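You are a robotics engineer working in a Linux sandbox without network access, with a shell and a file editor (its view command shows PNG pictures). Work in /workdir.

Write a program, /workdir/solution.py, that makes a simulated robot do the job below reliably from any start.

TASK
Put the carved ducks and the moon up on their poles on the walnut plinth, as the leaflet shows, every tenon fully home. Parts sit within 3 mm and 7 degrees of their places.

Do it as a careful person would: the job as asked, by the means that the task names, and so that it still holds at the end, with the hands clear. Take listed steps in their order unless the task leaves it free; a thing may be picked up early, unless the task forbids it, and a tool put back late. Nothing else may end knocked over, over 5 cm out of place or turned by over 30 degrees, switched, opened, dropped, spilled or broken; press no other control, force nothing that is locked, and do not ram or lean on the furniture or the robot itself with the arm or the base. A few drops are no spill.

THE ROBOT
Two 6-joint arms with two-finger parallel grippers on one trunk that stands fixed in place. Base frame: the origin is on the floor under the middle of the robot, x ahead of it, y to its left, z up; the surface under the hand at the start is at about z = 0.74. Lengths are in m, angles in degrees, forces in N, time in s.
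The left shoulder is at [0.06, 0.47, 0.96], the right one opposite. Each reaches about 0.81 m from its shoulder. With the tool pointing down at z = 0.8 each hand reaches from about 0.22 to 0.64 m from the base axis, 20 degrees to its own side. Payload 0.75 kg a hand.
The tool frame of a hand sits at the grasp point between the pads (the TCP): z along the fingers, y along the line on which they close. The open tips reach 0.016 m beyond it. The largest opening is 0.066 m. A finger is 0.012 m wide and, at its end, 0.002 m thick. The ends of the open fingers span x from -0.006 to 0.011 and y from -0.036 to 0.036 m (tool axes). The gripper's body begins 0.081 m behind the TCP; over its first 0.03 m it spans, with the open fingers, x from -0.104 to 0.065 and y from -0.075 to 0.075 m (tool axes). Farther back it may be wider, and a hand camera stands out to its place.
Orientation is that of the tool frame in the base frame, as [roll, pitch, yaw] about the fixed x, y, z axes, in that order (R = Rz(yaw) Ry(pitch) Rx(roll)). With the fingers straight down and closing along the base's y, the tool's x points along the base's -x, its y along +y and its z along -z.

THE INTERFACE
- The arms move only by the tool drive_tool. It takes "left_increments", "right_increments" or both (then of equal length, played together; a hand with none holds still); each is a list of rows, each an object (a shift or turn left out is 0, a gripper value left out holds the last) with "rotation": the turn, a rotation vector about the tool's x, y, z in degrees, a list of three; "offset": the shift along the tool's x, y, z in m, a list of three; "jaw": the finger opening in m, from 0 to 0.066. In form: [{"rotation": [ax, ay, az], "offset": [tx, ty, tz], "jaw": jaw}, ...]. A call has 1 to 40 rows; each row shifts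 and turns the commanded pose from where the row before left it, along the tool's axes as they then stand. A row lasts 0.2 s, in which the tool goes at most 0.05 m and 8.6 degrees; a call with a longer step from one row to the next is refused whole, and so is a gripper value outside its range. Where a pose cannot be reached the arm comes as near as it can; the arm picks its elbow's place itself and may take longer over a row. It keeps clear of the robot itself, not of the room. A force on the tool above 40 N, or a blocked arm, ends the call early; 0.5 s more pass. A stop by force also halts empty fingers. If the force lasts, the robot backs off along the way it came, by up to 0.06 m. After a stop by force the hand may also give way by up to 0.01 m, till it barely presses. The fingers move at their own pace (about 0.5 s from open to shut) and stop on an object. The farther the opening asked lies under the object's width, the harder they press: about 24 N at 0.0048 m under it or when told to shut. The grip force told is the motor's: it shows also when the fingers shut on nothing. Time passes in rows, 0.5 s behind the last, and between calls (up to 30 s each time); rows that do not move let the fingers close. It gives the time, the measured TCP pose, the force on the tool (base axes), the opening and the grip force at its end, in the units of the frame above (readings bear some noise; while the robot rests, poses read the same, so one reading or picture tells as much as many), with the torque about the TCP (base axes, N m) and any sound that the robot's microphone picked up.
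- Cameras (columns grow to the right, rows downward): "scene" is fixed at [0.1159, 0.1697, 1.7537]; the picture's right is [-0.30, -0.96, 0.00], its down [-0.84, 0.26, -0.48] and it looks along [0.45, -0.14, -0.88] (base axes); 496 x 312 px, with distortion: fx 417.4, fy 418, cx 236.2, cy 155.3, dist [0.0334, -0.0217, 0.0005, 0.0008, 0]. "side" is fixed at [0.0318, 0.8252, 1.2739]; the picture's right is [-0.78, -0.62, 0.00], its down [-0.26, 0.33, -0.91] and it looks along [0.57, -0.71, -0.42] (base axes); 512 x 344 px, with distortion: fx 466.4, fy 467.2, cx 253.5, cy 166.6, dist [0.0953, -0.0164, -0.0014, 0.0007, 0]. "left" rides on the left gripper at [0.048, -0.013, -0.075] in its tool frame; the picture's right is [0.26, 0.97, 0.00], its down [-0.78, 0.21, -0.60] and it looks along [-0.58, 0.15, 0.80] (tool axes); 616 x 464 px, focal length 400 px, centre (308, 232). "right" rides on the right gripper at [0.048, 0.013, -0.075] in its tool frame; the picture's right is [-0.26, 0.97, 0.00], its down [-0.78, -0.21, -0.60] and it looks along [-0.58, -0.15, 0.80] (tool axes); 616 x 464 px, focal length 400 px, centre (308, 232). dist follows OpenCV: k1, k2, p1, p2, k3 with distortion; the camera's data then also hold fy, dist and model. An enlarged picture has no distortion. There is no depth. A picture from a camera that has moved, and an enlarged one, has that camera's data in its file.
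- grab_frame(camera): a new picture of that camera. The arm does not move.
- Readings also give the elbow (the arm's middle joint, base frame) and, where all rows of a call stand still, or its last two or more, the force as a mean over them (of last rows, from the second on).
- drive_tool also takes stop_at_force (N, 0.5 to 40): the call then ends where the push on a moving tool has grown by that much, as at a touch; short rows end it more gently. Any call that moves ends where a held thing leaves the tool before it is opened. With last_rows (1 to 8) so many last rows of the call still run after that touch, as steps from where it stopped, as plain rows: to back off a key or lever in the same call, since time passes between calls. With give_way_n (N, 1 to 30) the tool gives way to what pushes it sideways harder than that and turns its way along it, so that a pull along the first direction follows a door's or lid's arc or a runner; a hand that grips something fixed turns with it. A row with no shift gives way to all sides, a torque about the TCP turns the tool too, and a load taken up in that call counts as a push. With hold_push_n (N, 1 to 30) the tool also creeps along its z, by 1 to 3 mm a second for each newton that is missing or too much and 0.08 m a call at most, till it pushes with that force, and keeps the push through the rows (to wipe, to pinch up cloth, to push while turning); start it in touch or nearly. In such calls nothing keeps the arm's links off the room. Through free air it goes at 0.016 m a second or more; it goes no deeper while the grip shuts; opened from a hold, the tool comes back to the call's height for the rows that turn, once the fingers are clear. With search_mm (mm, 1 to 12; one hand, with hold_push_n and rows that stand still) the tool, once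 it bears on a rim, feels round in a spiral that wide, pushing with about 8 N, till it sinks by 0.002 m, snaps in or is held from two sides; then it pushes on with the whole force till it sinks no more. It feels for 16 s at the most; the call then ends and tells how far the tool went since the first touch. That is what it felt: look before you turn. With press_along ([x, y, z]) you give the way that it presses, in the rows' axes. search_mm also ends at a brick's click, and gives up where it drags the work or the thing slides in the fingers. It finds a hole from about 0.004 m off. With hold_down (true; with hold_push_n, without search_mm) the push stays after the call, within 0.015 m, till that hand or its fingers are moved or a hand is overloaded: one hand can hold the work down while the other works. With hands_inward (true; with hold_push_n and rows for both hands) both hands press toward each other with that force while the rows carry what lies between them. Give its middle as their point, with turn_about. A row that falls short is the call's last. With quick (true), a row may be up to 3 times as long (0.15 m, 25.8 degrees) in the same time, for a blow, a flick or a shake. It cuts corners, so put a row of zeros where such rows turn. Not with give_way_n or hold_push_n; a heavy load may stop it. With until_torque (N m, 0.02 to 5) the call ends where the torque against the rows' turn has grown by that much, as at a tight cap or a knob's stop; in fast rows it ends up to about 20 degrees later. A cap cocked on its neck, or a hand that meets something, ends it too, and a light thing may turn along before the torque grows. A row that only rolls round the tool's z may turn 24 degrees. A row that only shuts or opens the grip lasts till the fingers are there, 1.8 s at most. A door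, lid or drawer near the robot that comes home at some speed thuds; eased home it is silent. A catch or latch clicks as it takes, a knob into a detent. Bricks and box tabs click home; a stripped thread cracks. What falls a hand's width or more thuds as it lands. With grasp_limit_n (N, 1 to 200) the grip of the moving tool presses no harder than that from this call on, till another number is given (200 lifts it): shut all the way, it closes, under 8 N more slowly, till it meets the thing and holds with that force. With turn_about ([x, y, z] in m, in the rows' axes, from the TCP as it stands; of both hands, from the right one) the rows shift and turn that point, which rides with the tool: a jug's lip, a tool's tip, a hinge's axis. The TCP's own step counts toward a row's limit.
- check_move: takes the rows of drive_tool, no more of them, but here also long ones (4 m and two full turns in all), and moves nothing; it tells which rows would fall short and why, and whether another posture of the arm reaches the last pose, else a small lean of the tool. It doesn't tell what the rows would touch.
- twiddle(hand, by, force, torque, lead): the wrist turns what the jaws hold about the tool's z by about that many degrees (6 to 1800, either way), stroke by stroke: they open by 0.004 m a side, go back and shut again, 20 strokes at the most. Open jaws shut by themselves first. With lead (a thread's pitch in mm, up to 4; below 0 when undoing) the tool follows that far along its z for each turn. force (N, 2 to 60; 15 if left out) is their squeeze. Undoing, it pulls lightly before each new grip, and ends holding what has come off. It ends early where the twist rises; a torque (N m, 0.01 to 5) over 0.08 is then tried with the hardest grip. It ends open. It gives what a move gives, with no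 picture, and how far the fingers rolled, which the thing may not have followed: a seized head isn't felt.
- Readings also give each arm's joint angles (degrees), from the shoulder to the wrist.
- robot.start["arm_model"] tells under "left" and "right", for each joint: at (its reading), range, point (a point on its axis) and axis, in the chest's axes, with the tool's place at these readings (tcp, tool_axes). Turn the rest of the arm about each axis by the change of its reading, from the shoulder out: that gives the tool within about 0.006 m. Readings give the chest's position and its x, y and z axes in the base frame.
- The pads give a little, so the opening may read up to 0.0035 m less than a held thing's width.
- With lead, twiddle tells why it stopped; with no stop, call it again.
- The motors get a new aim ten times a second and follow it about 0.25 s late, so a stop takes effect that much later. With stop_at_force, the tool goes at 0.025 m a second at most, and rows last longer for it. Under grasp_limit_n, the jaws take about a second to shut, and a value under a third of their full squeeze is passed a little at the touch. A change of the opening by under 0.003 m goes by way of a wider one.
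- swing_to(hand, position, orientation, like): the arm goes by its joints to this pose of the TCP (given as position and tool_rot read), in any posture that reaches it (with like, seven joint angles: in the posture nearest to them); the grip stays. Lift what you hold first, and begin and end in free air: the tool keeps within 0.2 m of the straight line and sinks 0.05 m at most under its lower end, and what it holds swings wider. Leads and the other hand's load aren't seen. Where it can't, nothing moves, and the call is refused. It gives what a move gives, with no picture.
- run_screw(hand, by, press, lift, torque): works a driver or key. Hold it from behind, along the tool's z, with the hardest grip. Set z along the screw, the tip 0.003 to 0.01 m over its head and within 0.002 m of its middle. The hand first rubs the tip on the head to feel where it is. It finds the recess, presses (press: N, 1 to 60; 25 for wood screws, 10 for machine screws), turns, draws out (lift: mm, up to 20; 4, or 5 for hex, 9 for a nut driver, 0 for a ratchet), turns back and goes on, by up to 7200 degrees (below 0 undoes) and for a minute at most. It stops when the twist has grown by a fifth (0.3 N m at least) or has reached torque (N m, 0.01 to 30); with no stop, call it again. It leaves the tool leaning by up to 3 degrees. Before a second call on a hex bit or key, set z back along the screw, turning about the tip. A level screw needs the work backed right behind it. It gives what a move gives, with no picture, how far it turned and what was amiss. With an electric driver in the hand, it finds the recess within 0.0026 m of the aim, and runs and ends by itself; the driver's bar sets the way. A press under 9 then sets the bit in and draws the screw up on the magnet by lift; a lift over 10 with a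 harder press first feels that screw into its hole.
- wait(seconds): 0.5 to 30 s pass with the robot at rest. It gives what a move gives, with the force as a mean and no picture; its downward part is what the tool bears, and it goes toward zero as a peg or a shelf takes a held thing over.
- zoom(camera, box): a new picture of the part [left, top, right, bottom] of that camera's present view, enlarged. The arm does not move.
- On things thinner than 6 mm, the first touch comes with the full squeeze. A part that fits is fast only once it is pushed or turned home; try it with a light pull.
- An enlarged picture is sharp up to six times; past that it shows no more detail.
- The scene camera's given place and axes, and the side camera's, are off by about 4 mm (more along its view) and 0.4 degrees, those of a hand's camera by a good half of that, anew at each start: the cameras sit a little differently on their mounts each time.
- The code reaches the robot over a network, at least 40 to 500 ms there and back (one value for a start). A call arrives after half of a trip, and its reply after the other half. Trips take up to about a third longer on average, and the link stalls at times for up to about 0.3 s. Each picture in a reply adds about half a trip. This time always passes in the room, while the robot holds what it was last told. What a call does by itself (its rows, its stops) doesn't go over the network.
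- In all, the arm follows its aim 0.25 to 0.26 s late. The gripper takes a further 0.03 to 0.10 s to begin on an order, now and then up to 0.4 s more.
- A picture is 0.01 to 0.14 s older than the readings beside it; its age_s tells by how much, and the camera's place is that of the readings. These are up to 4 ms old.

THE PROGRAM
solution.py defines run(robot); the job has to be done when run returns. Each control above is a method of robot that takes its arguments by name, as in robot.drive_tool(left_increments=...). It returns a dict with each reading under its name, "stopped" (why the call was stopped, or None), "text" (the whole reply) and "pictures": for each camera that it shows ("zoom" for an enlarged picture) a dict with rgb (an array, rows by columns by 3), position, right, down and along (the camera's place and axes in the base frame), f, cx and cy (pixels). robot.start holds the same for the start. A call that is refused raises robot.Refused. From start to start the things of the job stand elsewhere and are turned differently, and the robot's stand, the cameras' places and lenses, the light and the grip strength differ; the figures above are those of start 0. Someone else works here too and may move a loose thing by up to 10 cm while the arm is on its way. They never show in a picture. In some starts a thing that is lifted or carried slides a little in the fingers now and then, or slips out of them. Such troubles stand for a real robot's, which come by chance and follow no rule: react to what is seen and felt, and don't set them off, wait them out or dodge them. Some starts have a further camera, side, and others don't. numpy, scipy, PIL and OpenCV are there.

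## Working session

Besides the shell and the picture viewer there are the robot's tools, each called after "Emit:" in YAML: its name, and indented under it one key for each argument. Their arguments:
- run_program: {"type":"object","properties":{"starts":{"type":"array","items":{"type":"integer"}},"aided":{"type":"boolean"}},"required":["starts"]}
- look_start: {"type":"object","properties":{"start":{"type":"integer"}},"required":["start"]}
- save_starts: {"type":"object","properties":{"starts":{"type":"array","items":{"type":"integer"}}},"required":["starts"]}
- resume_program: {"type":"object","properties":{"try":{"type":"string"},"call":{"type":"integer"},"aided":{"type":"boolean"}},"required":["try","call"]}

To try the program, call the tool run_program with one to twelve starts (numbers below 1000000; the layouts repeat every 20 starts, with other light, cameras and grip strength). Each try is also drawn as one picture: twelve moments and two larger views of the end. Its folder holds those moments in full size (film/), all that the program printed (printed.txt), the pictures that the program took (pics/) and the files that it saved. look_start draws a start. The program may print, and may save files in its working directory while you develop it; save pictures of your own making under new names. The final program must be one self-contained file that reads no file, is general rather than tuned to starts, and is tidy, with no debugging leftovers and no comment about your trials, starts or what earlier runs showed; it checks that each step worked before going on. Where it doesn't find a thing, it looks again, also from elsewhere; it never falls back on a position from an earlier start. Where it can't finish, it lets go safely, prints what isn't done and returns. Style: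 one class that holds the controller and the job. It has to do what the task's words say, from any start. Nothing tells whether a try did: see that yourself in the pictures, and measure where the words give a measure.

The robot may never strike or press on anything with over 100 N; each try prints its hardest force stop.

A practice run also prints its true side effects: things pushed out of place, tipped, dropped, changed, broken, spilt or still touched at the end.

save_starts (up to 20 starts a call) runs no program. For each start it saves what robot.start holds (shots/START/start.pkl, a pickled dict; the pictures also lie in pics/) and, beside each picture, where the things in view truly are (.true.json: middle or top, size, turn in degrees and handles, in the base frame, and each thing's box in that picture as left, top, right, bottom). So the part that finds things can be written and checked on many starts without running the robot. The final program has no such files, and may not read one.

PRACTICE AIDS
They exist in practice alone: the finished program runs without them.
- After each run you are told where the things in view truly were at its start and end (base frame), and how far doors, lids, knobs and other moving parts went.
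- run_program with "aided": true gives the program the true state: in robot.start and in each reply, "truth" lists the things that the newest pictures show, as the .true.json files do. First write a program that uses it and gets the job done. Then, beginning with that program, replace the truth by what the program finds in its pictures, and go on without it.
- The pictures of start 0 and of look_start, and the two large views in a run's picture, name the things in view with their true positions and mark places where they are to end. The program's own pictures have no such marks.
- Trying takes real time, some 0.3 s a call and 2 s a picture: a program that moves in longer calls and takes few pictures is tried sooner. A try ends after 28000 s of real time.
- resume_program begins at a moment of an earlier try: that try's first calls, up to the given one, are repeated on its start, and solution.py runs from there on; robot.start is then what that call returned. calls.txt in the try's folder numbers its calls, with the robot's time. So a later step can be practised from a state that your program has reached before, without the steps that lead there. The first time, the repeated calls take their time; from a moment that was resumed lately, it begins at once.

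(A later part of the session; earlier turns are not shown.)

```bash
cd /workdir; cat src/d_filter.py
```

```text
JOINT_PLAY = np.array([0.3, 0.4, 0.5, 0.7, 0.7, 0.7]) * DEG
FRICTION = np.array([0.3, 0.7, 0.35, 0.2, 0.15, 0.05]) * DEG
SAG = np.array([0, -0.3, -0.15, 0, 0, 0]) * DEG
SEEN, FAIR, SURE, CLEAR, PLAIN = 0.45, 0.52, 0.64, 0.72, 0.8
AWAY = 9.0


class DuckJob:
    """The controller and the job."""

    def __init__(self, robot):
        self.robot = robot
        self.reply = robot.start
        self.troubles = (Setback, robot.Refused, ValueError)
        self.frames = {}
        self.state, self.cov = np.zeros(0), np.zeros((0, 0))
        self.chance, self.whim, self.leeway = np.random.default_rng(0), 0, 0
        self.lenses = {camera: view_of(camera, picture) for camera, picture in robot.start['pictures'].items()}
        self.fixed = ['scene']
        self.wrists = {hand: wrist_shape(hand) for hand in HANDS}
        self.link = shape([box((-38, 38), (-42, 42), (-30, 320))], step=20)
        self.slab = shape([box((-400, 900), (-900, 900), (-50, 0))], step=300)
        self.trunk = trunk_shape()
        self.fences, self.views, self.mistakes, self.slots, self.tones = [], [], [], {}, {}
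        self.board_drawn, self.strays = np.zeros(3), set()
        self.kinds = {name: pole_kind(length) for name, length in POLE_LENGTHS.items()}
        self.kinds |= {'moon': moon_kind(), 'board': board_kind()}
        for piece, kind in (('body', body_kind()), ('head', head_kind())):
            self.kinds |= {f'{wood} {piece}': kind for wood in WOODS}
        self.angles = {hand: self.joints(hand) for hand in HANDS}
        self.aim = {hand: self.angles[hand] + SAG for hand in HANDS}
        self.add('table', None, pose(None, UP * TABLE_HEIGHT), spread([0, 0, 2], 0))
        for camera, picture in robot.start['pictures'].items():
            if camera in HANDS:
                self.add(f'{camera} offsets', None, pose(), np.eye(6) * (2.3 * DEG) ** 2)
                self.add(f'{camera} play', None, pose(), np.diag(JOINT_PLAY ** 2))
                self.add(camera, None, pose(), spread(0, 0))
                self.add(f'{camera} camera', camera, inverse(self.reading(camera)) @ camera_pose(picture),
                         spread([1.4, 1.4, 3], 0.25))
            else:
                self.add(f'{camera} camera', None, camera_pose(picture), spread([3, 3, 6], 0.35))
        for name in (*BASES, *SEATS):
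            form = BASES[name]() if name in BASES else self.kinds[name].form
            self.add(name, 'table', spot(z=AWAY / MM), spread(0, 0), form)

    # ------------------------------------------------------------ the filter: a tree of uncertain frames

    def add(self, name, parent, base, cov, form=None):
        size = len(self.state)
        self.frames[name] = Record(parent=parent, base=base, form=form, at=slice(size, size + 6))
        self.state, self.cov = np.r_[self.state, np.zeros(6)], np.pad(self.cov, (0, 6))
        self.cov[size:, size:] = cov

    def reset(self, name, parent, base, cov):
        """Forgets what was known about where a thing is."""
        frame = self.frames[name]
        frame.parent, frame.base = parent, base
        self.state[frame.at], self.cov[frame.at], self.cov[:, frame.at] = 0, 0, 0
        self.cov[frame.at, frame.at] = cov

    def loosen(self, name, millimetres, degrees, about=None):
        """Adds doubt along the thing's own axes, or along those of another pose."""
        at = self.frames[name].at
        into = np.eye(6) if about is None else adjoint(inverse(self.place(name)) @ about)
        self.cov[at, at] += into @ spread(millimetres, degrees) @ into.T

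    def attach(self, name, parent):
        """From now on the thing goes with this parent."""
        frame, change = self.frames[name], np.eye(len(self.state))
        change[frame.at] = self.rates_between(name, parent, self.state)
        frame.base, frame.parent = inverse(self.place(parent)) @ self.place(name), parent
        self.state[frame.at], self.cov = 0, change @ self.cov @ change.T

    def reading(self, hand):
        rotation = Rotation.from_euler('xyz', self.reply[f'{hand}_tool_rot'], degrees=True)
        return pose(rotation.as_matrix(), self.reply[f'{hand}_position'])

    def joints(self, hand):
        """The joint readings, made finer by the reading of the tool's pose."""
        rough = np.delete(self.reply[f'{hand}_joint angles'], 2) * DEG
        links = arm_links(hand, rough)
        rates = adjoint(inverse(links.tool)) @ links.axes
        trust = np.r_[[1 / (0.05 * MM)] * 3, [1 / (0.03 * DEG)] * 3]
        miss = twist_of(inverse(links.tool) @ self.reading(hand))
        return rough + np.linalg.lstsq(np.r_[rates * trust[:, None], np.eye(6) / (0.05 * DEG)],
                                       np.r_[miss * trust, np.zeros(6)], rcond=None)[0]

    def joint_error(self, hand, state):
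        return state[self.frames[f'{hand} offsets'].at] + state[self.frames[f'{hand} play'].at]

    def arm(self, hand, state):
        return arm_links(hand, self.angles[hand] + self.joint_error(hand, state))

    def place(self, name, state=None):
        """The pose of a frame in the base frame."""
        if name is None:
            return pose()
        state, frame = self.state if state is None else state, self.frames[name]
        below = self.arm(name, state).tool if name in HANDS else self.place(frame.parent, state)
        return below @ frame.base @ nudge(state[frame.at])

    def rates(self, name, state):
        """The twist of a frame, in the base frame, for each change of the state."""
        if name is None:
            return np.zeros((6, len(state)))
        rates = self.rates(self.frames[name].parent, state)
        if name in HANDS:
            rates[:, self.frames[f'{name} offsets'].at] = self.arm(name, state).axes
            rates[:, self.frames[f'{name} play'].at] = self.arm(name, state).axes
        rates[:, self.frames[name].at] = adjoint(self.place(name, state))
        return rates

    def rates_between(self, name, other, state):
        return adjoint(inverse(self.place(name, state))) @ (self.rates(name, state) - self.rates(other, state))

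    def doubt(self, name, other):
        """The covariance of a frame's pose against another, along its own axes."""
        rates = self.rates_between(name, other, self.state)
        return rates @ self.cov @ rates.T

    def take_in(self, reply):
        """Keeps the readings; the farther an arm has gone, the less is known of its play."""
        self.reply = reply
        for hand in HANDS:
            before, self.angles[hand] = self.angles[hand], self.joints(hand)
            gone = np.abs(self.angles[hand] - before)
            kept = np.exp(-(gone.sum() / (150 * DEG) + 0.1 * np.minimum(gone / DEG, 1)))
            at = self.frames[f'{hand} play'].at
            self.state[at] *= kept
            self.cov[at] *= kept[:, None]
            self.cov[:, at] *= kept
            self.cov[at, at] += np.diag((1 - kept ** 2) * JOINT_PLAY ** 2)
        return reply

    def things(self):
        return [name for name, frame in self.frames.items() if frame.form]

    def holder(self, name):
        """The hand that carries a thing, or None."""
        return name if name is None or name in HANDS else self.holder(self.frames[name].parent)

    def held(self, hand):
        return next((name for name in self.things() if self.frames[name].parent == hand), None)

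    def base_of(self, name):
        """The thing on the table, or in a hand, that this one stands on."""
        parent = self.frames[name].parent
        return name if parent == 'table' or parent in HANDS else self.base_of(parent)

    def is_seated(self, name):
        return name in SEATS and self.frames[name].parent == SEATS[name][0]

    def middle(self, name):
        return carry(self.place(name), self.frames[name].form.centre)

    def opening(self, hand):
        return self.reply[f'{hand}_grip_width']

    # ------------------------------------------------------------ seeing

    def screens(self, camera, state):
        """All that may hide an edge from a camera, as shape, pose and margin."""
        found = [(self.frames[name].form, self.place(name, state), 0) for name in self.things()]
        for hand in HANDS:
            links, width = self.arm(hand, state), round(self.opening(hand) / MM * 2) / 2
            found += [(finger_shape(width), links.tool, (0.5 if hand == camera else 1.5) * MM),
                      (knuckle_shape(width), links.tool, 1.5 * MM)]
            if hand != camera:
                found += [(self.wrists[hand], links.tool, 6 * MM), (self.link, links.fore, 0),
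                          (self.link, links.upper, 0)]
        return found

    def edges_of(self, view, names, state, least=3):
        """The visible edges of some things; a hand's name stands for its fingertips."""
        camera = self.place(f'{view.camera} camera', state)
        found, places = {}, {name: self.place(name, state) for name in names}
        for name in names:
            form = finger_shape(round(self.opening(name) / MM, 1)) if name in HANDS else self.frames[name].form
            edges = outline_of(form, inverse(camera) @ places[name], view)
            found[name] = some_of(edges, edges.rim & (edges.local[:, 2] > -0.025)) if name in HANDS else edges
        points = np.vstack([carry(places[name], found[name].lifted) for name in names])
        shown = np.ones(len(points), bool)
        for form, where, margin in [] if view.camera in names else self.screens(view.camera, state):
            back = inverse(where)
            shown[shown] = ~hidden_by(form, carry(back, camera[:3, 3]), carry(back, points[shown]), margin)
        parts = np.split(shown, np.cumsum([len(found[name].weight) for name in names]))
        found = {name: some_of(found[name], part) for name, part in zip(names, parts)}
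        return {name: edges for name, edges in found.items() if edges.weight.sum() > least}

    def guesses(self, view, names, count=3):
        """States, within what the filter allows, at which the things' edges meet the picture's best."""
        camera, found = f'{view.camera} camera', self.edges_of(view, names, self.state)
        if not found:
            return []
        anchor = max(found, key=lambda name: found[name].weight.sum())
        relative = inverse(self.place(camera)) @ self.place(anchor)
        edges = Record(**{key: np.concatenate([vars(part)[key] for part in found.values()])
                          for key in vars(found[anchor])})
        edges = some_of(edges, np.argsort(-edges.weight * self.chance.uniform(0.3, 1, len(edges.weight)))[:220])
        edges.local = carry(inverse(relative), edges.points)
        rates = self.rates_between(anchor, camera, self.state)
        cov = rates @ self.cov @ rates.T + spread(0.02, 0.02)
        moves = np.stack([pixel_rates(edges, relative, np.tile(way, (len(edges.weight), 1))) for way in np.eye(2)], 1)
        shift = moves.mean(0)
        shift_cov = shift @ cov @ shift.T
        widest = 3.5 * np.sqrt(np.linalg.eigvalsh(shift_cov)[-1])
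        gain = cov @ shift.T @ np.linalg.inv(shift_cov)
        rest = cov - gain @ shift @ cov
        warp = np.sqrt(max(np.einsum('nai,ij,naj->', moves, rest, moves) / len(moves), 0))
        if widest < 3 and warp < 1:
            return [self.state]
        shrink = int(np.clip(max(widest / 30, warp / 4) + 0.5, 1, 4))
        reach = int(min(widest / shrink + 2, 50))
        cells = np.moveaxis(np.mgrid[-reach:reach + 1, -reach:reach + 1][::-1], 0, 2) * shrink
        penalty = 0.004 * np.einsum('yxi,ij,yxj->yx', cells, np.linalg.inv(shift_cov + np.eye(2)), cells)
        draws = self.chance.multivariate_normal(np.zeros(6), rest, int(np.clip(8 * (warp / shrink) ** 2, 1, 150)),
                                                check_valid='ignore')
        draws[0] = 0
        ranked = []
        for twist in draws:
            pixels = project(view, carry(relative @ nudge(twist), edges.local))
            scores = shift_scores(view, shrink, pixels, edges.normal, edges.weight, reach) - penalty
            for _ in range(2):
                row, column = np.unravel_index(scores.argmax(), scores.shape)
                ranked.append((scores[row, column], twist + gain @ cells[row, column], pixels + cells[row, column]))
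                scores[max(row - 4, 0):row + 5, max(column - 4, 0):column + 5] = -1
        ranked.sort(key=lambda entry: -entry[0])
        picked = []
        for score, twist, pixels in ranked:
            if len(picked) < count and score > 0.75 * ranked[0][0] and all(
                    np.abs(pixels - other).mean() > 2 * shrink for _, other in picked):
                picked.append((twist, pixels))
        return [self.state + self.cov @ rates.T @ np.linalg.solve(cov, twist) for twist, _ in picked]

    def refine(self, view, names, state, widths=(4, 2, 1, 0.6)):
        """The filter's update by one picture, found by drawing the edges ever closer to its steps."""
        camera, size = f'{view.camera} camera', len(state)
        information, fit, pulled = np.zeros((size, size)), {}, np.zeros(size)
        for width in widths:
            terms, start = {}, state
            for name, edges in self.edges_of(view, names, state).items():
                relative = inverse(self.place(camera, state)) @ self.place(name, state)
                sigma = np.hypot(width, 0.15 * MM * np.median(edges.scale))
                terms[name] = (edges, sigma, np.c_[pixel_rates(edges, relative, edges.normal), edges.rim],
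                               self.rates_between(name, camera, state), *steps_near(view, edges, int(3 * sigma + 3)))
            swell = dict.fromkeys(terms, 0.0)
            for _ in range(4):
                information, pull, fit = np.zeros((size, size)), np.zeros(size), {}
                for name, (edges, sigma, slopes, rates, offsets, strengths) in terms.items():
                    miss = offsets - (slopes @ np.r_[rates @ (state - start), swell[name]])[:, None]
                    likely = strengths * np.exp(-0.5 * (miss / sigma) ** 2)
                    total = likely.sum(1)
                    matched = edges.weight * total / (total + 0.1)
                    fit[name] = Record(seen=edges.weight.sum(), share=matched.sum() / edges.weight.sum())
                    weighted = slopes.T * matched / (2 * sigma ** 2)
                    normal, right = weighted @ slopes, weighted @ ((likely * offsets).sum(1) / (total + 1e-12))
                    normal[6, 6] += 1 / (0.2 ** 2 + (0.06 * MM * np.median(edges.scale)) ** 2)
                    reduced = normal[:6, :6] - np.outer(normal[6, :6], normal[6, :6]) / normal[6, 6]
                    soften = np.linalg.inv(np.eye(6) + reduced @ spread(0.08, 0.08))
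                    swell[name] = (right[6] - normal[6, :6] @ rates @ (state - start)) / normal[6, 6]
                    information += rates.T @ soften @ reduced @ rates
                    pull += rates.T @ soften @ (right[:6] - normal[6, :6] * right[6] / normal[6, 6])
                pulled = np.linalg.solve(np.eye(size) + information @ self.cov,
                                         pull + information @ (start - self.state))
                state = self.state + self.cov @ pulled
        seen = sum(part.seen for part in fit.values())
        share = sum(part.seen * part.share for part in fit.values()) / max(seen, 1)
        return Record(state=state, information=information, fit=fit, share=share,
                      score=(share - 0.3) * seen - 0.25 * pulled @ self.cov @ pulled)

    def measure(self, view, names):
        """Updates the filter with things that move together; tells how well each one in view fits."""
        tries = [self.refine(view, names, state) for state in self.guesses(view, names)]
        if not tries:
            return {}
        best = max(tries, key=lambda result: result.score)
        good = [name for name, part in best.fit.items() if part.share > SEEN]
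        if good and best.score > 0:
            final = self.refine(view, good, best.state, (0.6,))
            cov = np.linalg.solve(np.eye(len(self.state)) + self.cov @ final.information, self.cov)
            self.state, self.cov = final.state, (cov + cov.T) / 2
        return {name: part.share * (best.score > 0) for name, part in best.fit.items()}

    def study(self, view):
        """Measures all that a picture shows: first what stands, then what the hands carry."""
        shares = {}
        for holder in (None, *HANDS):
            names = [name for name in self.things() if self.holder(name) == holder]
            shares.update(self.measure(view, names) if names else {})
        return shares

    def picture(self, camera, around=None, radius=0.1):
        """A new view, enlarged as far as a ball around a point allows."""
        lens = self.lenses[camera]
        corner, size = np.zeros(2), lens.size
        if around is not None:
            point = carry(inverse(self.place(f'{camera} camera')), around)
            size = lens.size * np.clip(2 * radius * lens.f / max(point[2], 0.03) / lens.size[1], 1 / 6, 1)
            corner = np.clip(project(lens, point) - size / 2, 0, lens.size - size)
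        reply = self.robot.zoom(camera=camera, box=[int(value) for value in np.r_[corner, corner + size]])
        return view_of(camera, reply['pictures']['zoom'])
```

```bash
cd /workdir; sed -n 1,75p src/a_geometry.py; cat t7.py; diff -r tmp/src_028 src | grep -c '^[<>]'; nproc; free -g
```

```text
"""Puts the carved ducks and the moon up on their poles on the walnut plinth.

Edge models of all things are fitted to the camera pictures.  One Kalman filter joins these fits
and so follows the things, the cameras, the arms' joint errors and each part's seat in the fingers.
"""
from contextlib import suppress
from functools import lru_cache, partial
from itertools import permutations, product
from types import SimpleNamespace as Record

import cv2
import numpy as np
from numpy.lib.stride_tricks import sliding_window_view
from scipy.optimize import linear_sum_assignment
from scipy.spatial import ConvexHull
from scipy.spatial.transform import Rotation

MM = 0.001
DEG = np.pi / 180
UP = np.array([0.0, 0.0, 1.0])
TABLE_HEIGHT = 0.74


# ---------------------------------------------------------------- rigid motions

def turn(vector):
    return cv2.Rodrigues(np.asarray(vector, float))[0]


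def turn_of(matrix):
    return Rotation.from_matrix(matrix[:3, :3]).as_rotvec()


def pose(rotation=None, position=(0, 0, 0)):
    matrix = np.eye(4)
    if rotation is not None:
        matrix[:3, :3] = rotation
    matrix[:3, 3] = position
    return matrix


def spot(x=0, y=0, z=0, yaw=0):
    """An upright pose, given in millimetres and degrees."""
    return pose(turn(UP * yaw * DEG), np.array([x, y, z]) * MM)


def inverse(matrix):
    return pose(matrix[:3, :3].T, -matrix[:3, :3].T @ matrix[:3, 3])


def carry(matrix, points):
    return np.asarray(points) @ matrix[:3, :3].T + matrix[:3, 3]


def nudge(twist):
    return pose(turn(twist[3:]), twist[:3])


def twist_of(matrix):
    return np.r_[matrix[:3, 3], turn_of(matrix)]


def shifted(matrix, offset):
    return pose(matrix[:3, :3], matrix[:3, 3] + offset)


def adjoint(matrix):
    rotation, result = matrix[:3, :3], np.zeros((6, 6))
    result[:3, :3] = result[3:, 3:] = rotation
    result[:3, 3:] = np.cross(matrix[:3, 3], rotation.T).T
    return result


def spread(millimetres, degrees):
    """The covariance of a pose; each argument is one deviation or one for each axis."""
from sand import *
import sys,traceback
class S2(Sand):
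    def route(s,n):
        t=time.time(); r=super().route(n); w=r.start
        if not s.holder(n) or time.time()-t>8: print('route',n,f'{time.time()-t:.1f}s',round(r.cost,1),w.hand,np.round(w.hold.point or 0),(s.place(n)@w.hold.pose)[:3,2],r.taker and r.taker.hand)
        return r
    def travel(s,h,goal,jaw=None,pace=1):
        try:
            t=time.time(); super().travel(h,goal,jaw); t=time.time()-t
            if t>2: print('   travel',h,round(t,1))
        except Setback:
            ob=s.obstacles(h)
            print(''.join(traceback.format_stack()[-5:-1]))
            for q in (s.angles[h],goal): print((q/DEG).round(),arm_links(h,q).tool[:3,3],[[round(gap_between([l],[o])*1000) for l in s.limbs(h,q,jaw)] for o in ob if gap_between(s.limbs(h,q,jaw),[o])<.015])
            raise
    def watch(s,h,*a,**k):
        r=super().watch(h,*a,**k)
        if not r: print('   NO WATCH',h,a[1])
        return r
for st in sys.argv[1:]:
    t=time.time(); j=S2(int(st),False); j.work(); print(st,'board',j.place('board')[:3,3],f'{time.time()-t:.0f}s')
0
2
               total        used        free      shared  buff/cache   available
Mem:               3           0           3           0           0           3
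Swap:              0           0           0
```

```bash
cd /workdir; ls tmp/src_028 | head -3; sed -n 255,302p src/d_filter.py; cat src/e_plan.py
```

```text
                    weighted = slopes.T * matched / (2 * sigma ** 2)
                    normal, right = weighted @ slopes, weighted @ ((likely * offsets).sum(1) / (total + 1e-12))
                    normal[6, 6] += 1 / (0.2 ** 2 + (0.06 * MM * np.median(edges.scale)) ** 2)
                    reduced = normal[:6, :6] - np.outer(normal[6, :6], normal[6, :6]) / normal[6, 6]
                    soften = np.linalg.inv(np.eye(6) + reduced @ spread(0.08, 0.08))
                    swell[name] = (right[6] - normal[6, :6] @ rates @ (state - start)) / normal[6, 6]
                    information += rates.T @ soften @ reduced @ rates
                    pull += rates.T @ soften @ (right[:6] - normal[6, :6] * right[6] / normal[6, 6])
                pulled = np.linalg.solve(np.eye(size) + information @ self.cov,
                                         pull + information @ (start - self.state))
                state = self.state + self.cov @ pulled
        seen = sum(part.seen for part in fit.values())
        share = sum(part.seen * part.share for part in fit.values()) / max(seen, 1)
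        return Record(state=state, information=information, fit=fit, share=share,
                      score=(share - 0.3) * seen - 0.25 * pulled @ self.cov @ pulled)

    def measure(self, view, names):
        """Updates the filter with things that move together; tells how well each one in view fits."""
        tries = [self.refine(view, names, state) for state in self.guesses(view, names)]
        if not tries:
            return {}
        best = max(tries, key=lambda result: result.score)
        good = [name for name, part in best.fit.items() if part.share > SEEN]
        if good and best.score > 0:
            final = self.refine(view, good, best.state, (0.6,))
            cov = np.linalg.solve(np.eye(len(self.state)) + self.cov @ final.information, self.cov)
            self.state, self.cov = final.state, (cov + cov.T) / 2
        return {name: part.share * (best.score > 0) for name, part in best.fit.items()}

    def study(self, view):
        """Measures all that a picture shows: first what stands, then what the hands carry."""
        shares = {}
        for holder in (None, *HANDS):
            names = [name for name in self.things() if self.holder(name) == holder]
            shares.update(self.measure(view, names) if names else {})
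        return shares

    def picture(self, camera, around=None, radius=0.1):
        """A new view, enlarged as far as a ball around a point allows."""
        lens = self.lenses[camera]
        corner, size = np.zeros(2), lens.size
        if around is not None:
            point = carry(inverse(self.place(f'{camera} camera')), around)
            size = lens.size * np.clip(2 * radius * lens.f / max(point[2], 0.03) / lens.size[1], 1 / 6, 1)
            corner = np.clip(project(lens, point) - size / 2, 0, lens.size - size)
        reply = self.robot.zoom(camera=camera, box=[int(value) for value in np.r_[corner, corner + size]])
        return view_of(camera, reply['pictures']['zoom'])

    # ------------------------------------------------------------ keeping clear

    def limbs(self, hand, joints, opening=None):
        """The shapes of an arm at these joint readings, with their poses."""
        links = arm_links(hand, joints + self.joint_error(hand, self.state))
        width = round((self.opening(hand) if opening is None else opening) / MM)
        return [(finger_shape(width), links.tool), (knuckle_shape(width), links.tool),
                (self.wrists[hand], links.tool), (self.link, links.fore)]

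    def load(self, hand):
        """The shapes that a hand carries, with their poses in its frame."""
        return [(self.frames[name].form, inverse(self.place(hand)) @ self.place(name))
                for name in self.things() if self.holder(name) == hand]

    def obstacles(self, hand=None, but=None):
        """All that stands in the room; for a given hand also the other arm with its load."""
        found = [(self.slab, self.place('table')), (self.trunk, pose())]
        found += [(form, shifted(where, -UP * self.leeway)) for form, where in self.fences]
        found += [(self.frames[name].form, self.place(name)) for name in self.things()
                  if name != but and self.holder(name) in (None, OTHER.get(hand))]
        return found + (self.limbs(OTHER[hand], self.angles[OTHER[hand]]) if hand else [])

    def travel(self, hand, goal, jaw=None, pace=1.0):
        """Goes to a set of joint readings by a way that keeps off everything."""
        obstacles, load, start = self.obstacles(hand), self.load(hand), self.angles[hand]

        def room(joints):
            limbs = self.limbs(hand, joints, max(jaw or 0, self.opening(hand)))
            return gap_between(limbs + [(form, limbs[0][1] @ where) for form, where in load], obstacles)

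        ends = [(arm_links(hand, joints).tool, room(joints)) for joints in (start, goal)]

        def free(a, b):
            count = int(np.abs(b - a) @ [0.8, 0.8, 0.5, 0.2, 0.2, 0.1] / 0.025) + 2
            for share in self.chance.permutation(np.arange(1, count + 1) / count):
                joints = a + (b - a) * share
                position = arm_links(hand, joints).tool[:3, 3]
                if room(joints) < min(0.025, *(min(gap - MM, 0.6 * gap) + 0.08 * np.linalg.norm(position - tool[:3, 3])
                                               for tool, gap in ends)):
                    return False
            return True

        def onward(joints, toward):
            tool, size = arm_links(hand, joints).tool, self.chance.uniform(0.04, 0.18)
            if self.chance.random() < 0.3:
                return joints + (toward - joints) * self.chance.uniform(0.3, 1) * [self.chance.random(), 0, 0, 1, 1, 1]
            inward, back = self.chance.uniform(-0.2, 0.8, 2)
            way = UP + inward * unit(shoulder_of(hand) - tool[:3, 3]) - back * tool[:3, 2]
            found = posture(hand, shifted(tool, size * (way + self.chance.normal(0, 0.2, 3))))
            if found is None or ease_of(found) < 0 or np.abs(found - joints).max() > 60 * DEG:
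                return joints + size * np.array([0, -2 - 2 * inward, 3 * inward, 0, 0, 0])
            return found

        def height(chain):
            return arm_links(hand, chain[-1]).tool[2, 3]

        def search():
            trees = [[start]], [[goal]]
            for attempt in range(400):
                mine, theirs = trees[attempt % 2], trees[1 - attempt % 2]
                chain = max((mine[index] for index in self.chance.integers(len(mine), size=2)), key=height)
                node = onward(chain[-1], theirs[0][0])
                if len(chain) < 6 and ease_of(node) > -2 and free(chain[-1], node):
                    mine.append(chain + [node])
                    nearest = min(theirs, key=lambda chain: np.abs(chain[-1] - node)[1:3].sum())
                    for other in (nearest, max(theirs, key=height)):
                        if free(node, other[-1]):
                            return (mine[-1] + other[::-1])[::1 - 2 * (attempt % 2)]
            raise Setback(f'no free way was found for the {hand} arm')

        way = [start, goal] if free(start, goal) else search()
        for index in range(len(way) - 2, 0, -1) if len(way) > 3 else ():
            if free(way[index - 1], way[index + 1]):
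                del way[index]
        self.follow(hand, way[1:] + [goal], jaw=jaw, pace=pace)

    def park(self, hand):
        self.travel(hand, self.solve(hand, pose(attitude(0, 10), [0.27, -0.47 * HANDS[hand], 1.03])))

    def watch(self, hand, target, names, rise=30, distance=0.25):
        """Brings a hand's camera to where it best sees some things around a point; tells whether it could."""
        mount, options = self.frames[f'{hand} camera'].base, []
        sight = unit(np.array([0, -0.36, 1]))
        for heading, tilt, roll in product(range(-135, 136, 15), range(-15, 106, 15), (0, 180)):
            rotation = attitude(heading, tilt, 0, roll)
            ray = rotation @ mount[:3, :3] @ sight
            steep = np.arcsin(-ray[2]) / DEG
            for far in distance * np.array([1, 1.3, 1.6, 2.0]) if abs(steep - rise) < 25 else ():
                joints = self.solve(hand, pose(rotation, target - rotation @ carry(mount, sight * far)))
                if joints is not None and ease_of(joints) > 0:
                    cost = (abs(steep - rise) / 40 + np.log(far / distance)
                            + 0.1 * np.abs(joints - self.angles[hand]).sum() + self.whim * self.chance.random())
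                    options.append((cost, joints))
        obstacles, here, ranked = self.obstacles(hand), self.angles[hand], []
        for cost, joints in sorted(options, key=lambda option: option[0]):
            if gap_between(self.limbs(hand, joints, OPEN), obstacles, 0.05) >= 0.05:
                self.angles[hand] = joints
                found = self.edges_of(self.lenses[hand], names, self.state, 0)
                self.angles[hand] = here
                shown = [np.sum(np.linalg.norm(carry(self.place(name), edges.local) - target, axis=1) < 0.04)
                         for name, edges in found.items()]
                ranked.append((cost - np.sum(np.log(np.r_[shown, np.zeros(len(names) - len(shown))] + 2)), joints))
                if len(ranked) == 25:
                    break
        if ranked:
            self.travel(hand, min(ranked, key=lambda option: option[0])[1], OPEN)
        return bool(ranked)
```

```bash
cd /workdir; cat src/e_motion.py; cat sand.py; cat lab.py
```

```text
    # ------------------------------------------------------------ moving

    def drive(self, hand, stations, jaw=None, pace=1.0):
        """Takes the arm's aim through some sets of joint angles."""
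        path, steps = [self.aim[hand]], []
        for end in stations:
            count, longest = 1, np.inf
            while longest > 1:
                part = np.linspace(path[-1], end, count + 1)
                tools = [arm_links(hand, joints).tool for joints in part]
                twists = [twist_of(inverse(a) @ b) for a, b in zip(tools, tools[1:])]
                longest = max(*np.linalg.norm(np.reshape(twists, (-1, 2, 3)), axis=2).max(0) / [0.045, 8.3 * DEG],
                              np.abs(part[1] - part[0]).max() / (10 * DEG)) / pace
                count = int(count * longest) + 1
            path, steps = path + list(part[1:]), steps + twists
        rows = [{'offset': step[:3].tolist(), 'rotation': (step[3:] / DEG).tolist()} for step in steps]
        if jaw is not None:
            rows[0]['jaw'] = jaw
        for first in range(0, len(rows), 40):
            self.take_in(self.robot.drive_tool(**{f'{hand}_increments': rows[first:first + 40]}))
            stopped = self.reply['stopped'] or 'out of reach' in self.reply['text']
            self.aim[hand] = self.angles[hand] + SAG if stopped else path[min(first + 40, len(rows))]
            name = self.held(hand)
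            if name and self.opening(hand) < 5 * MM:
                self.stand(name, 3, 3)
                raise Setback(f'the {name} slipped out of the fingers')
            if stopped:
                raise Setback(f'the {hand} arm was stopped on its way')

    def follow(self, hand, stations, **options):
        """Takes the arm itself through some joint readings: the aim leads by what sag and friction take."""
        aims, start, lead = [], self.angles[hand], self.aim[hand] - self.angles[hand] - SAG
        for end in stations:
            before, lead = lead, np.where(np.abs(end - start) > 0.01 * DEG, FRICTION * np.sign(end - start), lead)
            if np.abs(lead - before).max() > 0.1 * DEG:
                aims.append(start + SAG + lead)
            aims.append(end + SAG + lead)
            start = end
        self.drive(hand, aims, **options)
        self.aim[hand] = self.angles[hand] + SAG + lead

    def solve(self, hand, tool):
        """The joint readings at which the hand truly has this pose, or None."""
        joints = posture(hand, tool)
        return None if joints is None else joints - self.joint_error(hand, self.state)

    def trace(self, hand, tools):
        """The joint readings along a list of poses."""
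        stations = [self.solve(hand, tool) for tool in tools]
        if any(joints is None for joints in stations):
            raise Setback('a place is out of reach')
        return stations

    def glide(self, hand, tool, step=0.01, **options):
        self.follow(hand, self.trace(hand, line(self.place(hand), tool, step)), **options)

    def settle(self, hand, tool, way, tolerance, tries=7):
        """Comes to a pose with every joint already turning as the next move, along way, will need."""
        wanted, onward = self.trace(hand, [tool, shifted(tool, way * 5 * MM)])
        sense = np.where(onward - wanted > -0.01 * DEG, 1, -1)
        for tried in range(tries):
            before = self.place(hand)[:3, 3] - tool[:3, 3]
            self.follow(hand, [wanted - sense * 0.3 * DEG, wanted - sense * 0.15 * DEG, wanted])
            miss = self.place(hand)[:3, 3] - tool[:3, 3]
            if np.linalg.norm(miss - way * (miss @ way) / 2) < tolerance * (1 + 0.3 * tried):
                break
            blocked = miss @ way < min(before @ way + 0.5 * MM, -MM)
            if tried and blocked and way @ self.reply[f'{hand}_contact_force'] < -13:
                return self.glide(hand, shifted(self.place(hand), miss * (tried + 1)))

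    def relax(self, hand):
        """Takes the strain off the joints, so that the arm does not creep."""
        if np.abs(self.aim[hand] - self.angles[hand] - SAG).max() > 0.02 * DEG:
            self.drive(hand, [self.angles[hand] + SAG])
            self.aim[hand] = self.angles[hand] + SAG
            return True
        return False

    def set_jaws(self, hand, width):
        self.drive(hand, [self.aim[hand]], jaw=width)

    # ------------------------------------------------------------ looking

    def look(self, cameras, around=None, radius=0.06):
        """Takes the pictures first and then studies them; tells the best fit of each thing."""
        if not any([self.relax(hand) for hand in HANDS]):
            self.take_in(self.robot.wait(seconds=0.5))
        self.views = []
        for camera in cameras:
            close = around is None or np.linalg.norm(self.place(f'{camera} camera')[:3, 3] - around) < 0.17
            self.views.append(self.picture(camera, None if close else around, radius))
        for name in self.things():
            if self.frames[name].parent in HANDS:
                self.loosen(name, [0.6, 0.3, 0.6], [1, 1.5, 1], self.place(self.holder(name)) @ pose(None, PAD))
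            elif self.frames[name].parent == 'table':
                self.loosen(name, [0.15, 0.15, 0], [0, 0, 0.05])
        return self.study_all()

    def agreement(self, name, results):
        """How well a thing fits some views: the best one; if it is held, those of the hands, its own foremost."""
        hand = self.holder(name)
        shares = {view.camera: found[name] for view, found in results if name in found}
        near = [shares[camera] for camera in (hand, *HANDS) if camera in shares]
        return np.mean(near) if hand and near else max(shares.values(), default=0)

    def study_all(self):
        results = [(view, self.study(view)) for view in self.views]
        return {name: self.agreement(name, results) for name in self.things()}

    def recall(self, name, share):
        """Seeks a thing that fits poorly near its known place in the last pictures; tells how well it fits then."""
        hand, base = self.holder(name), self.base_of(name)
        orders = [[view] for view in self.views]
        if hand:
            pads, near = self.place(hand) @ pose(None, PAD), [view for view in self.views if view.camera in HANDS]
            trials = [(base, 3, 8, pads), (base, [7, 1, 7], [5, 22, 5], pads), (base, 4, 20, pads)]
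            orders = list(permutations(near))
        else:
            trials = [(base, [8, 8, 0], [0, 0, 6], None)] if base in BASES else []
            if name != base or not trials:
                trials.append((name, 0.3, 1.5, None) if self.is_seated(name)
                              else (name, [6, 6, 2], [4, 4, 6], pose(None, self.middle(name))))
        before = best = self.state, self.cov
        for (loose, *doubt), views in product(trials, orders):
            self.state, self.cov = before[0].copy(), before[1].copy()
            self.loosen(loose, *doubt)
            names = [other for other in self.things() if self.base_of(other) == base] if loose == base else [name]
            found = self.agreement(name, [(view, self.measure(view, names)) for view in views])
            if found > max(SURE, share + 0.04):
                share, best = found, (self.state, self.cov)
            if share > (PLAIN if hand else SURE):
                break
        self.state, self.cov = best
        if best is not before:
            self.study_all()
        return share

    def orient_moon(self):
        """Tells by the last pictures where the foot of the moon is, which is round but for that."""
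        frame, hub = self.frames['moon'], pose(None, UP * MOON_CENTRE * MM)
        here, cov = frame.base @ nudge(self.state[frame.at]), adjoint(hub) @ spread(1, [2, 5, 2]) @ adjoint(hub).T
        bases = [here @ hub @ pose(turn([0, angle * DEG, 0])) @ inverse(hub) for angle in range(0, 360, 15)]
        scores = [self.weigh('moon', frame.parent, base, cov) + (base is bases[0]) for base in bases]
        self.reset('moon', frame.parent, bases[np.argmax(scores)], cov)
        self.study_all()

    def missing(self, names, cameras, around=None, radius=0.06):
        """Looks, and tells which of the named things are not where the filter has them."""
        shares = self.look(cameras, around, radius)
        lacking = [name for name in names if shares[name] < (CLEAR if self.holder(name) else SURE)
                   and self.recall(name, shares[name]) < FAIR]
        if 'moon' in self.strays & set(names) - set(lacking) and not self.is_seated('moon'):
            self.orient_moon()
        return lacking

    def see(self, names, cameras, around=None, radius=0.06):
        for name in self.missing(names, cameras, around, radius):
            if self.frames[name].parent == 'table':
                self.mistakes.append((name, self.middle(name), self.place(name)[:3, 2]))
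            raise Setback(f'the {name} is not where it was')

    def weigh(self, name, parent, base, cov):
        """Puts a thing at a place on trial, and tells how well it fits the last pictures there."""
        self.reset(name, parent, base, cov)
        return sum(self.refine(view, [name], self.state, (2, 1, 0.6)).score for view in self.views)

    def tone_of(self, view, name):
        """The colour of a thing just inside its outline."""
        relative = inverse(self.place(f'{view.camera} camera')) @ self.place(name)
        edges = outline_of(self.frames[name].form, relative, view)
        inside = (edges.pixels - edges.normal * edges.scale[:, None] * 2.5 * MM)[edges.rim]
        columns, rows = np.clip(np.round(inside), 0, view.size - 1).astype(int).T
        return np.median(view.tones[rows, columns], axis=0)

"offline sandbox: an ideal robot with the true layout"
import pickle,time
from core import *
import shapes as SH
from views import truth_of
np.set_printoptions(precision=2,suppress=True,linewidth=200)
class Refused(Exception): pass
class Sand(DuckJob):
    def __init__(s,st,survey=True):
        super().__init__(Record(wait=lambda **k:0,Refused=Refused,start=pickle.load(open(f'/workdir/shots/{st}/start.pkl','rb')))); s.G=SH.groups(truth_of(st))
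        if survey: s.survey()
    def find(s,name):
        if name in BASES and s.middle(name)[2]>2: s.reset(name,'table',inverse(s.place('table'))@s.G[name],spread(0,0))
        return True
    def deal(s,names,parent,slots,costs,cov):
        order=(4,0,2,1,3,5) if parent=='rack' else (0,3,2,1) if 'body' in names[0] else (3,2,1,0)
        super().deal(names,parent,slots,-np.eye(len(names))[list(order)],cov)
    def weigh(s,name,parent,base,cov): s.reset(name,parent,base,cov); return 0
    def tone_of(s,v,n): return np.zeros(3)
    def picture(s,camera,*a,**k): return s.lenses[camera]
    def measure(s,view,names): return {n:.9 for n in names}
    def look(s,cameras,*a,**k): s.views=[s.lenses[c] for c in cameras]; return {n:.9 for n in s.things()}
    def orient_moon(s): pass
    def follow(s,hand,stations,**k): s.angles[hand]=stations[-1]; s.aim[hand]=stations[-1]+SAG; return s.drive(hand,stations,**k)
    def drive(s,hand,stations,jaw=None,**k):
        if jaw is not None: s.reply[hand+'_grip_width']=jaw or s.opening(hand)-SPARE-MM
        return True
"development harness: logs pictures, overlays and filter snapshots"
import sys,os,pickle,time,copy,traceback,resource
from core import *
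import core
from dbg import overlay
np.set_printoptions(precision=2,suppress=True,linewidth=200)
U=np.array([1000,1000,1000,1/DEG,1/DEG,1/DEG])
def KINDS():
    k={name: pole_kind(length) for name, length in POLE_LENGTHS.items()} | {'moon': moon_kind(), 'board': board_kind()}
    for piece, kind in (('body', body_kind()), ('head', head_kind())): k |= {f'{wood} {piece}': kind for wood in WOODS}
    return k
def short(n): return n.replace(' pole','P').replace(' body','B').replace(' head','H')
class Enough(BaseException): pass
class Tap:
    def __init__(s,robot): s.robot=robot; s.start=robot.start; s.Refused=robot.Refused; s.n=0; s.pic=None; s.truth=robot.start.get('truth'); s.texts=open('replies.txt','w')
    def __getattr__(s,name):
        def f(**kw):
            r=getattr(s.robot,name)(**kw); s.n+=1
            if name=='zoom': s.pic=r['pictures']['zoom']
            else: s.texts.write(f"#{s.n} {name} {[(k,v) for k,v in kw.items() if 'incr' not in k]}\n{r['text']}\n"); s.texts.flush()
            if r.get('truth'): s.truth=r['truth']
            return r
        return f
class Lab(DuckJob):
    quiet=True
    def __init__(s,robot):
        s.times=[]; s.k=0; s.t0=time.time(); s.notes=open('notes.txt','w'); os.makedirs('ov',exist_ok=True); os.makedirs('snap',exist_ok=True)
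        super().__init__(Tap(robot))
    def note(s,*a): print(f'[{s.robot.n}]',*a,file=s.notes,flush=True)
    def say(s,*a): s.note(*a); print(f'[{s.robot.n}]',*a)
    def snapshot(s):
        return dict(frames={n:(f.parent,f.base.copy(),f.at) for n,f in s.frames.items()},state=s.state.copy(),cov=s.cov.copy(),reply={k:v for k,v in s.reply.items() if k not in('pictures','arm_model','truth')},angles=dict(s.angles),aim=dict(s.aim))
    def picture(s,*a,**k):
        v=super().picture(*a,**k); v.pic=s.robot.pic; v.k=s.k; s.k+=1; v.n=s.robot.n; return v
    def study(s,view,*a,**k):
        before=s.snapshot(); t=time.time(); r=super().study(view,*a,**k); t=time.time()-t
        s.note(f'pic {view.k} {view.camera} f{view.f:.0f} {t:.1f}s',' '.join(f"{short(n)}:{v*100:.0f}" for n,v in r.items()))
        im=overlay(s,view,view.pic['rgb'],text=f'{view.k} [{view.n}] {view.camera}')
        cv2.imwrite(f'ov/{view.k:03d}.jpg',im[...,::-1],[1,92])
        pickle.dump(dict(before=before,after=s.snapshot(),camera=view.camera,pic=dict(view.pic,rgb=cv2.imencode('.png',view.pic['rgb'])[1]),shares=r),open(f'snap/{view.k:03d}.pkl','wb'))
        return r
    def measure(s,view,names):
        r=super().measure(view,names)
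        if len(names)==1 and not s.holder(names[0]) in HANDS or names[0] in HANDS: s.note('measure',view.k,view.camera,{n:round(float(v),2) for n,v in r.items()})
        return r
    def take_in(s,reply):
        r=super().take_in(reply); s.data=getattr(s,'data',[]); return r
    def drive(s,h,*a,**k):
        try: super().drive(h,*a,**k)
        finally:
            r=s.reply
            pickle.dump(dict(n=s.robot.n,h=h,aim=s.aim[h],q=s.angles[h],F=r[h+'_contact_force'],T=r[h+'_torque'],ok=not r['stopped'],k=k,w=r[h+'_grip_width'],t=r['time_s']),open('data.pkl','ab'))
            if r['stopped'] or 'out of reach' in r['text']: s.say('STOP',r['stopped'],[l for l in r['text'].split('\n') if 'out of reach' in l])
            snd=[l for l in r['text'].split('\n') if 'sound' in l or 'heard' in l or 'microph' in l]
            if snd: s.say(snd)
    def ft(s,h): return np.array(s.reply[h+'_contact_force']),np.array(s.reply[h+'_torque']),s.opening(h)*1000,s.reply[h+'_finger_force']
    def tw(s,a,b): return twist_of(inverse(s.place(b) if isinstance(b,str) else b)@(s.place(a) if isinstance(a,str) else a))*U
    def sd(s,a,b): return np.sqrt(np.abs(np.diag(s.doubt(a,b))))*U
    def keep(s,tag,loud=True,**extra):
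        os.makedirs('ck',exist_ok=True)
        d={k:v for k,v in vars(s).items() if k not in('robot','notes','data','views','kinds','troubles')}; d['reply']={k:v for k,v in s.reply.items() if k not in('pictures','arm_model','truth')}
        pickle.dump((s.robot.n,d,extra),open(f'ck/{tag}.pkl','wb')); (s.say if loud else s.note)('checkpoint',tag)
    @classmethod
    def resume(cls,robot,run,tag):
        from glob import glob
        a=str(run).split('_'); f=sorted(glob(f'/workdir/runs/{int(a[0]):03d}_*start'+(a[1] if len(a)>1 else '*')+f'/ck/{tag}.pkl'))[0]
        n,d,extra=pickle.load(open(f,'rb')); s=cls.__new__(cls); vars(s).update(d); s.robot=Tap(robot); s.robot.n=n
        s.notes=open('notes.txt','w'); os.makedirs('ov',exist_ok=True); os.makedirs('snap',exist_ok=True); s.extra=extra; s.views=[]; s.kinds=KINDS(); [setattr(s.frames[n],'form',k.form) for n,k in s.kinds.items()]; s.data=[]; s.troubles=(Setback,robot.Refused,ValueError); s.leeway=0; s.strays=getattr(s,'strays',set())
        s.take_in(s.robot.wait(seconds=0.5)); return s
    def route(s,n):
        t=time.time(); r=super().route(n)
        if r is None: s.say('NO GRIP',n); return r
        w=r.start; T=(s.place(n)@w.hold.pose)
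        s.note('route',n,f'{time.time()-t:.1f}s cost {r.cost:.1f}',w.hand,w.hold.point,T[:3,2],*(('->',r.taker.hand,r.taker.hold.point) if r.taker else ())); return r
    def grasp(s,n,h,g):
        s.note('grasp',n,h); s.G=g
        super().grasp(n,h,g); s.note('shut',s.tw(h,s.place(n)@g.pose),*s.ft(h))
    def take(s,n,h,g):
        super().take(n,h,g); s.note('in hand',s.tw(n,s.place(h)@inverse(g.pose)),s.sd(n,h),*s.ft(h)[2:])
    def mount(s,n,twin):
        s.cur=(n,twin); s.note('mount',n); s.keep('m_'+n.replace(' ','_'),False)
        try: super().mount(n,twin)
        finally: s.cur=None
        s.note('seated',s.tw(n,s.place(SEATS[n][0])@SEATS[n][1]))
    def rel(s,tag):
        if getattr(s,'cur',None) and s.holder(s.cur[0]):
            n,tw=s.cur; s.note('  ',tag,s.tw(s.place(n)@inverse(tw),s.place(SEATS[n][0])@SEATS[n][1]),*((s.sd(n,SEATS[n][0]),) if tag=='see' else s.ft(s.holder(n))[:1]))
    def see(s,*a,**k): super().see(*a,**k); s.rel('see')
    def glide(s,*a,**k): r=super().glide(*a,**k); s.rel('glide'); return r
    def settle(s,*a,**k): r=super().settle(*a,**k); s.rel('settle'); return r
    def find(s,n):
        s.note('FIND',n); k=s.k; r=super().find(n); (s.say if n in SEATS and s.frames[n].parent=='table' else s.note)('found',n,r,s.frames[n].parent,s.middle(n)*1000,'z',s.place(n)[:3,2],'pics',s.k-k); return r
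    def rake(s,n):
        a=s.middle(n); s.keep(f'r_{s.robot.n}',False); super().rake(n); s.say('raked',n,a*1000,'->',s.middle(n)*1000)
    def rake_stroke(s,n):
        w,sh=super().rake_stroke(n); s.say('stroke',w.hand,w.tool[:3,2],sh*1000); return w,sh
    def check_home(s,n):
        r=super().check_home(n); s.note('home',n,r,s.tw(n,s.place(SEATS[n][0])@SEATS[n][1])); return r
    def guard(s,f,tag,*a):
        t=s.reply['time_s']; s.note('=====',tag,*a,f't={t:.0f}')
        if t>s.limit or s.fails>=s.most: raise Enough()
        try: f(*a)
        except Enough: raise
        except Exception as e:
            s.fails+=1; tb=traceback.extract_tb(e.__traceback__); s.say(f't={s.reply["time_s"]:.0f} FAIL',tag,*a,repr(e),'<'.join(f'{x.name}:{x.lineno}' for x in tb[::-1] if 'core.py' in x.filename)); raise
        finally: s.times.append((short(a[0]) if a else tag,round(s.reply['time_s']-t)))
    limit,most,fails=3000,8,0
    def install(s,n): s.keep('i_'+n.replace(' ','_')+f'_{s.fails}',False); s.guard(super().install,'install',n)
    def survey(s): s.guard(super().survey,'survey')
    def review(s): s.guard(super().review,'review')
    def return_board(s): s.guard(super().return_board,'return')
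    def recover(s,*a): s.guard(super().recover,'recover',*a)
    def work(s):
        try: super().work()
        except Enough: print('ENOUGH; undone',s.undone())
        finally: print(' '.join(f'{n}:{t}' for n,t in s.times),f'real {time.time()-s.t0:.0f} cpu {time.process_time():.0f} MB {resource.getrusage(0).ru_maxrss//1000}')
    def recall(s,n,sh): s.note('RECALL',n,round(float(sh),2)); r=super().recall(n,sh); s.note('recall',n,round(float(r),2)); return r
def start_no(robot):
    for st in range(200):
        f=f'/workdir/shots/{st}/start.pkl'
        if os.path.exists(f) and np.allclose(pickle.load(open(f,'rb'))['pictures']['scene']['position'],robot.start['pictures']['scene']['position']): return st

class DropTap(Tap):
    "lets a held part fall in mid-travel, once for each chosen part"
    armed=None
    def drive_tool(s,**kw):
        call=Tap.__getattr__(s,'drive_tool'); (key,rows),=kw.items()
        if s.armed is None or len(rows)<6: return call(**kw)
        share,width=s.armed; s.armed=None; k=min(int(share*len(rows)),len(rows)-1); rows=[dict(r) for r in rows[:k+3]]; rows[k]['jaw']=min(width+.012,.066)
        call(**{key:rows}); r=dict(call(**{key:[{'jaw':0.}]})); r['stopped']='dropped on purpose'; return r
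class Dropper(Lab):
    limit,most=5200,24
    def __init__(s,robot):
        super().__init__(robot); s.robot=DropTap(robot); s.lost=set()
        g=s.g=np.random.default_rng(int(abs(robot.start['pictures']['scene']['position'][0])*1e6)); pick=lambda p,n:[str(m) for m in g.choice([m for m in SEATS if p in m],n,replace=False)]
        s.plan={m:(int(g.integers(2)) if 'pole' not in m and m!='moon' else 0,g.choice([g.uniform(.15,.9),g.uniform(.6,1)])) for m in pick('pole',1)+pick('body',1)+pick('head',2)+pick('moon',int(g.random()<.6))}
        s.say('plan',{short(m):(a,round(float(b),2)) for m,(a,b) in s.plan.items()})
    def travel(s,h,goal,*a,**k):
        n=s.held(h)
        if n in s.plan:
            skip,share=s.plan[n]
            if skip: s.plan[n]=(skip-1,share)
            else: del s.plan[n]; s.robot.armed=(share,s.opening(h))
        try: super().travel(h,goal,*a,**k)
        finally: s.robot.armed=None
    def undone(s): return [n for n in super().undone() if not {n,SEATS[n][0],SEATS.get(SEATS[n][0],[0])[0]}&s.lost]
    def persist(s,step,name=None,tries=4):
        part=name in SEATS
        if part and name not in s.undone(): return
        try: super().persist(step,name,tries)
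        except Setback:
            if not part: raise
            s.say('GIVEN UP',name); s.lost.add(name); s.clear_hands()

class Mover(Dropper):
    "also shifts the belief about one base, as if someone had moved it"
    def __init__(s,robot):
        super().__init__(robot); g=s.g
        for m in list(s.plan):
            if g.random()<.35: del s.plan[m]
        s.victim=str(g.choice(list(BASES))); c=[m for m in SEATS if s.victim=='plinth' or (('pole' in m or m=='moon')==(s.victim=='rack'))]
        s.when=str(g.choice(c)); s.say('plan',[short(m) for m in s.plan],'move',s.victim,'at',s.when)
    def approach(s,h,tools,jaw=None):
        n=getattr(s,'cur',None) and s.cur[0] if s.victim=='plinth' else getattr(s,'taking',None)
        if n!=s.when: return super().approach(h,tools,jaw)
        s.when=0; fellows=[(s.frames[b].form,s.place(b)) for b in BASES if b!=s.victim]; old=s.place(s.victim)
        for _ in range(200):
            d=turn(UP*s.g.uniform(0,7))[0]*s.g.uniform(.03,.1); new=shifted(old@spot(yaw=s.g.uniform(-10,10)),d)
            if d[0]<.02 and gap_between([(s.frames[s.victim].form,new)],fellows)>0: break
        f=s.frames[s.victim]; f.base=inverse(s.place('table'))@new@inverse(nudge(s.state[f.at])); s.say('MOVED belief',s.victim,d*1000)
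        return super().approach(h,[new@inverse(old)@t for t in tools],jaw)
    def take(s,n,h,g):
        s.taking=n
        try: super().take(n,h,g)
        finally: s.taking=None
```

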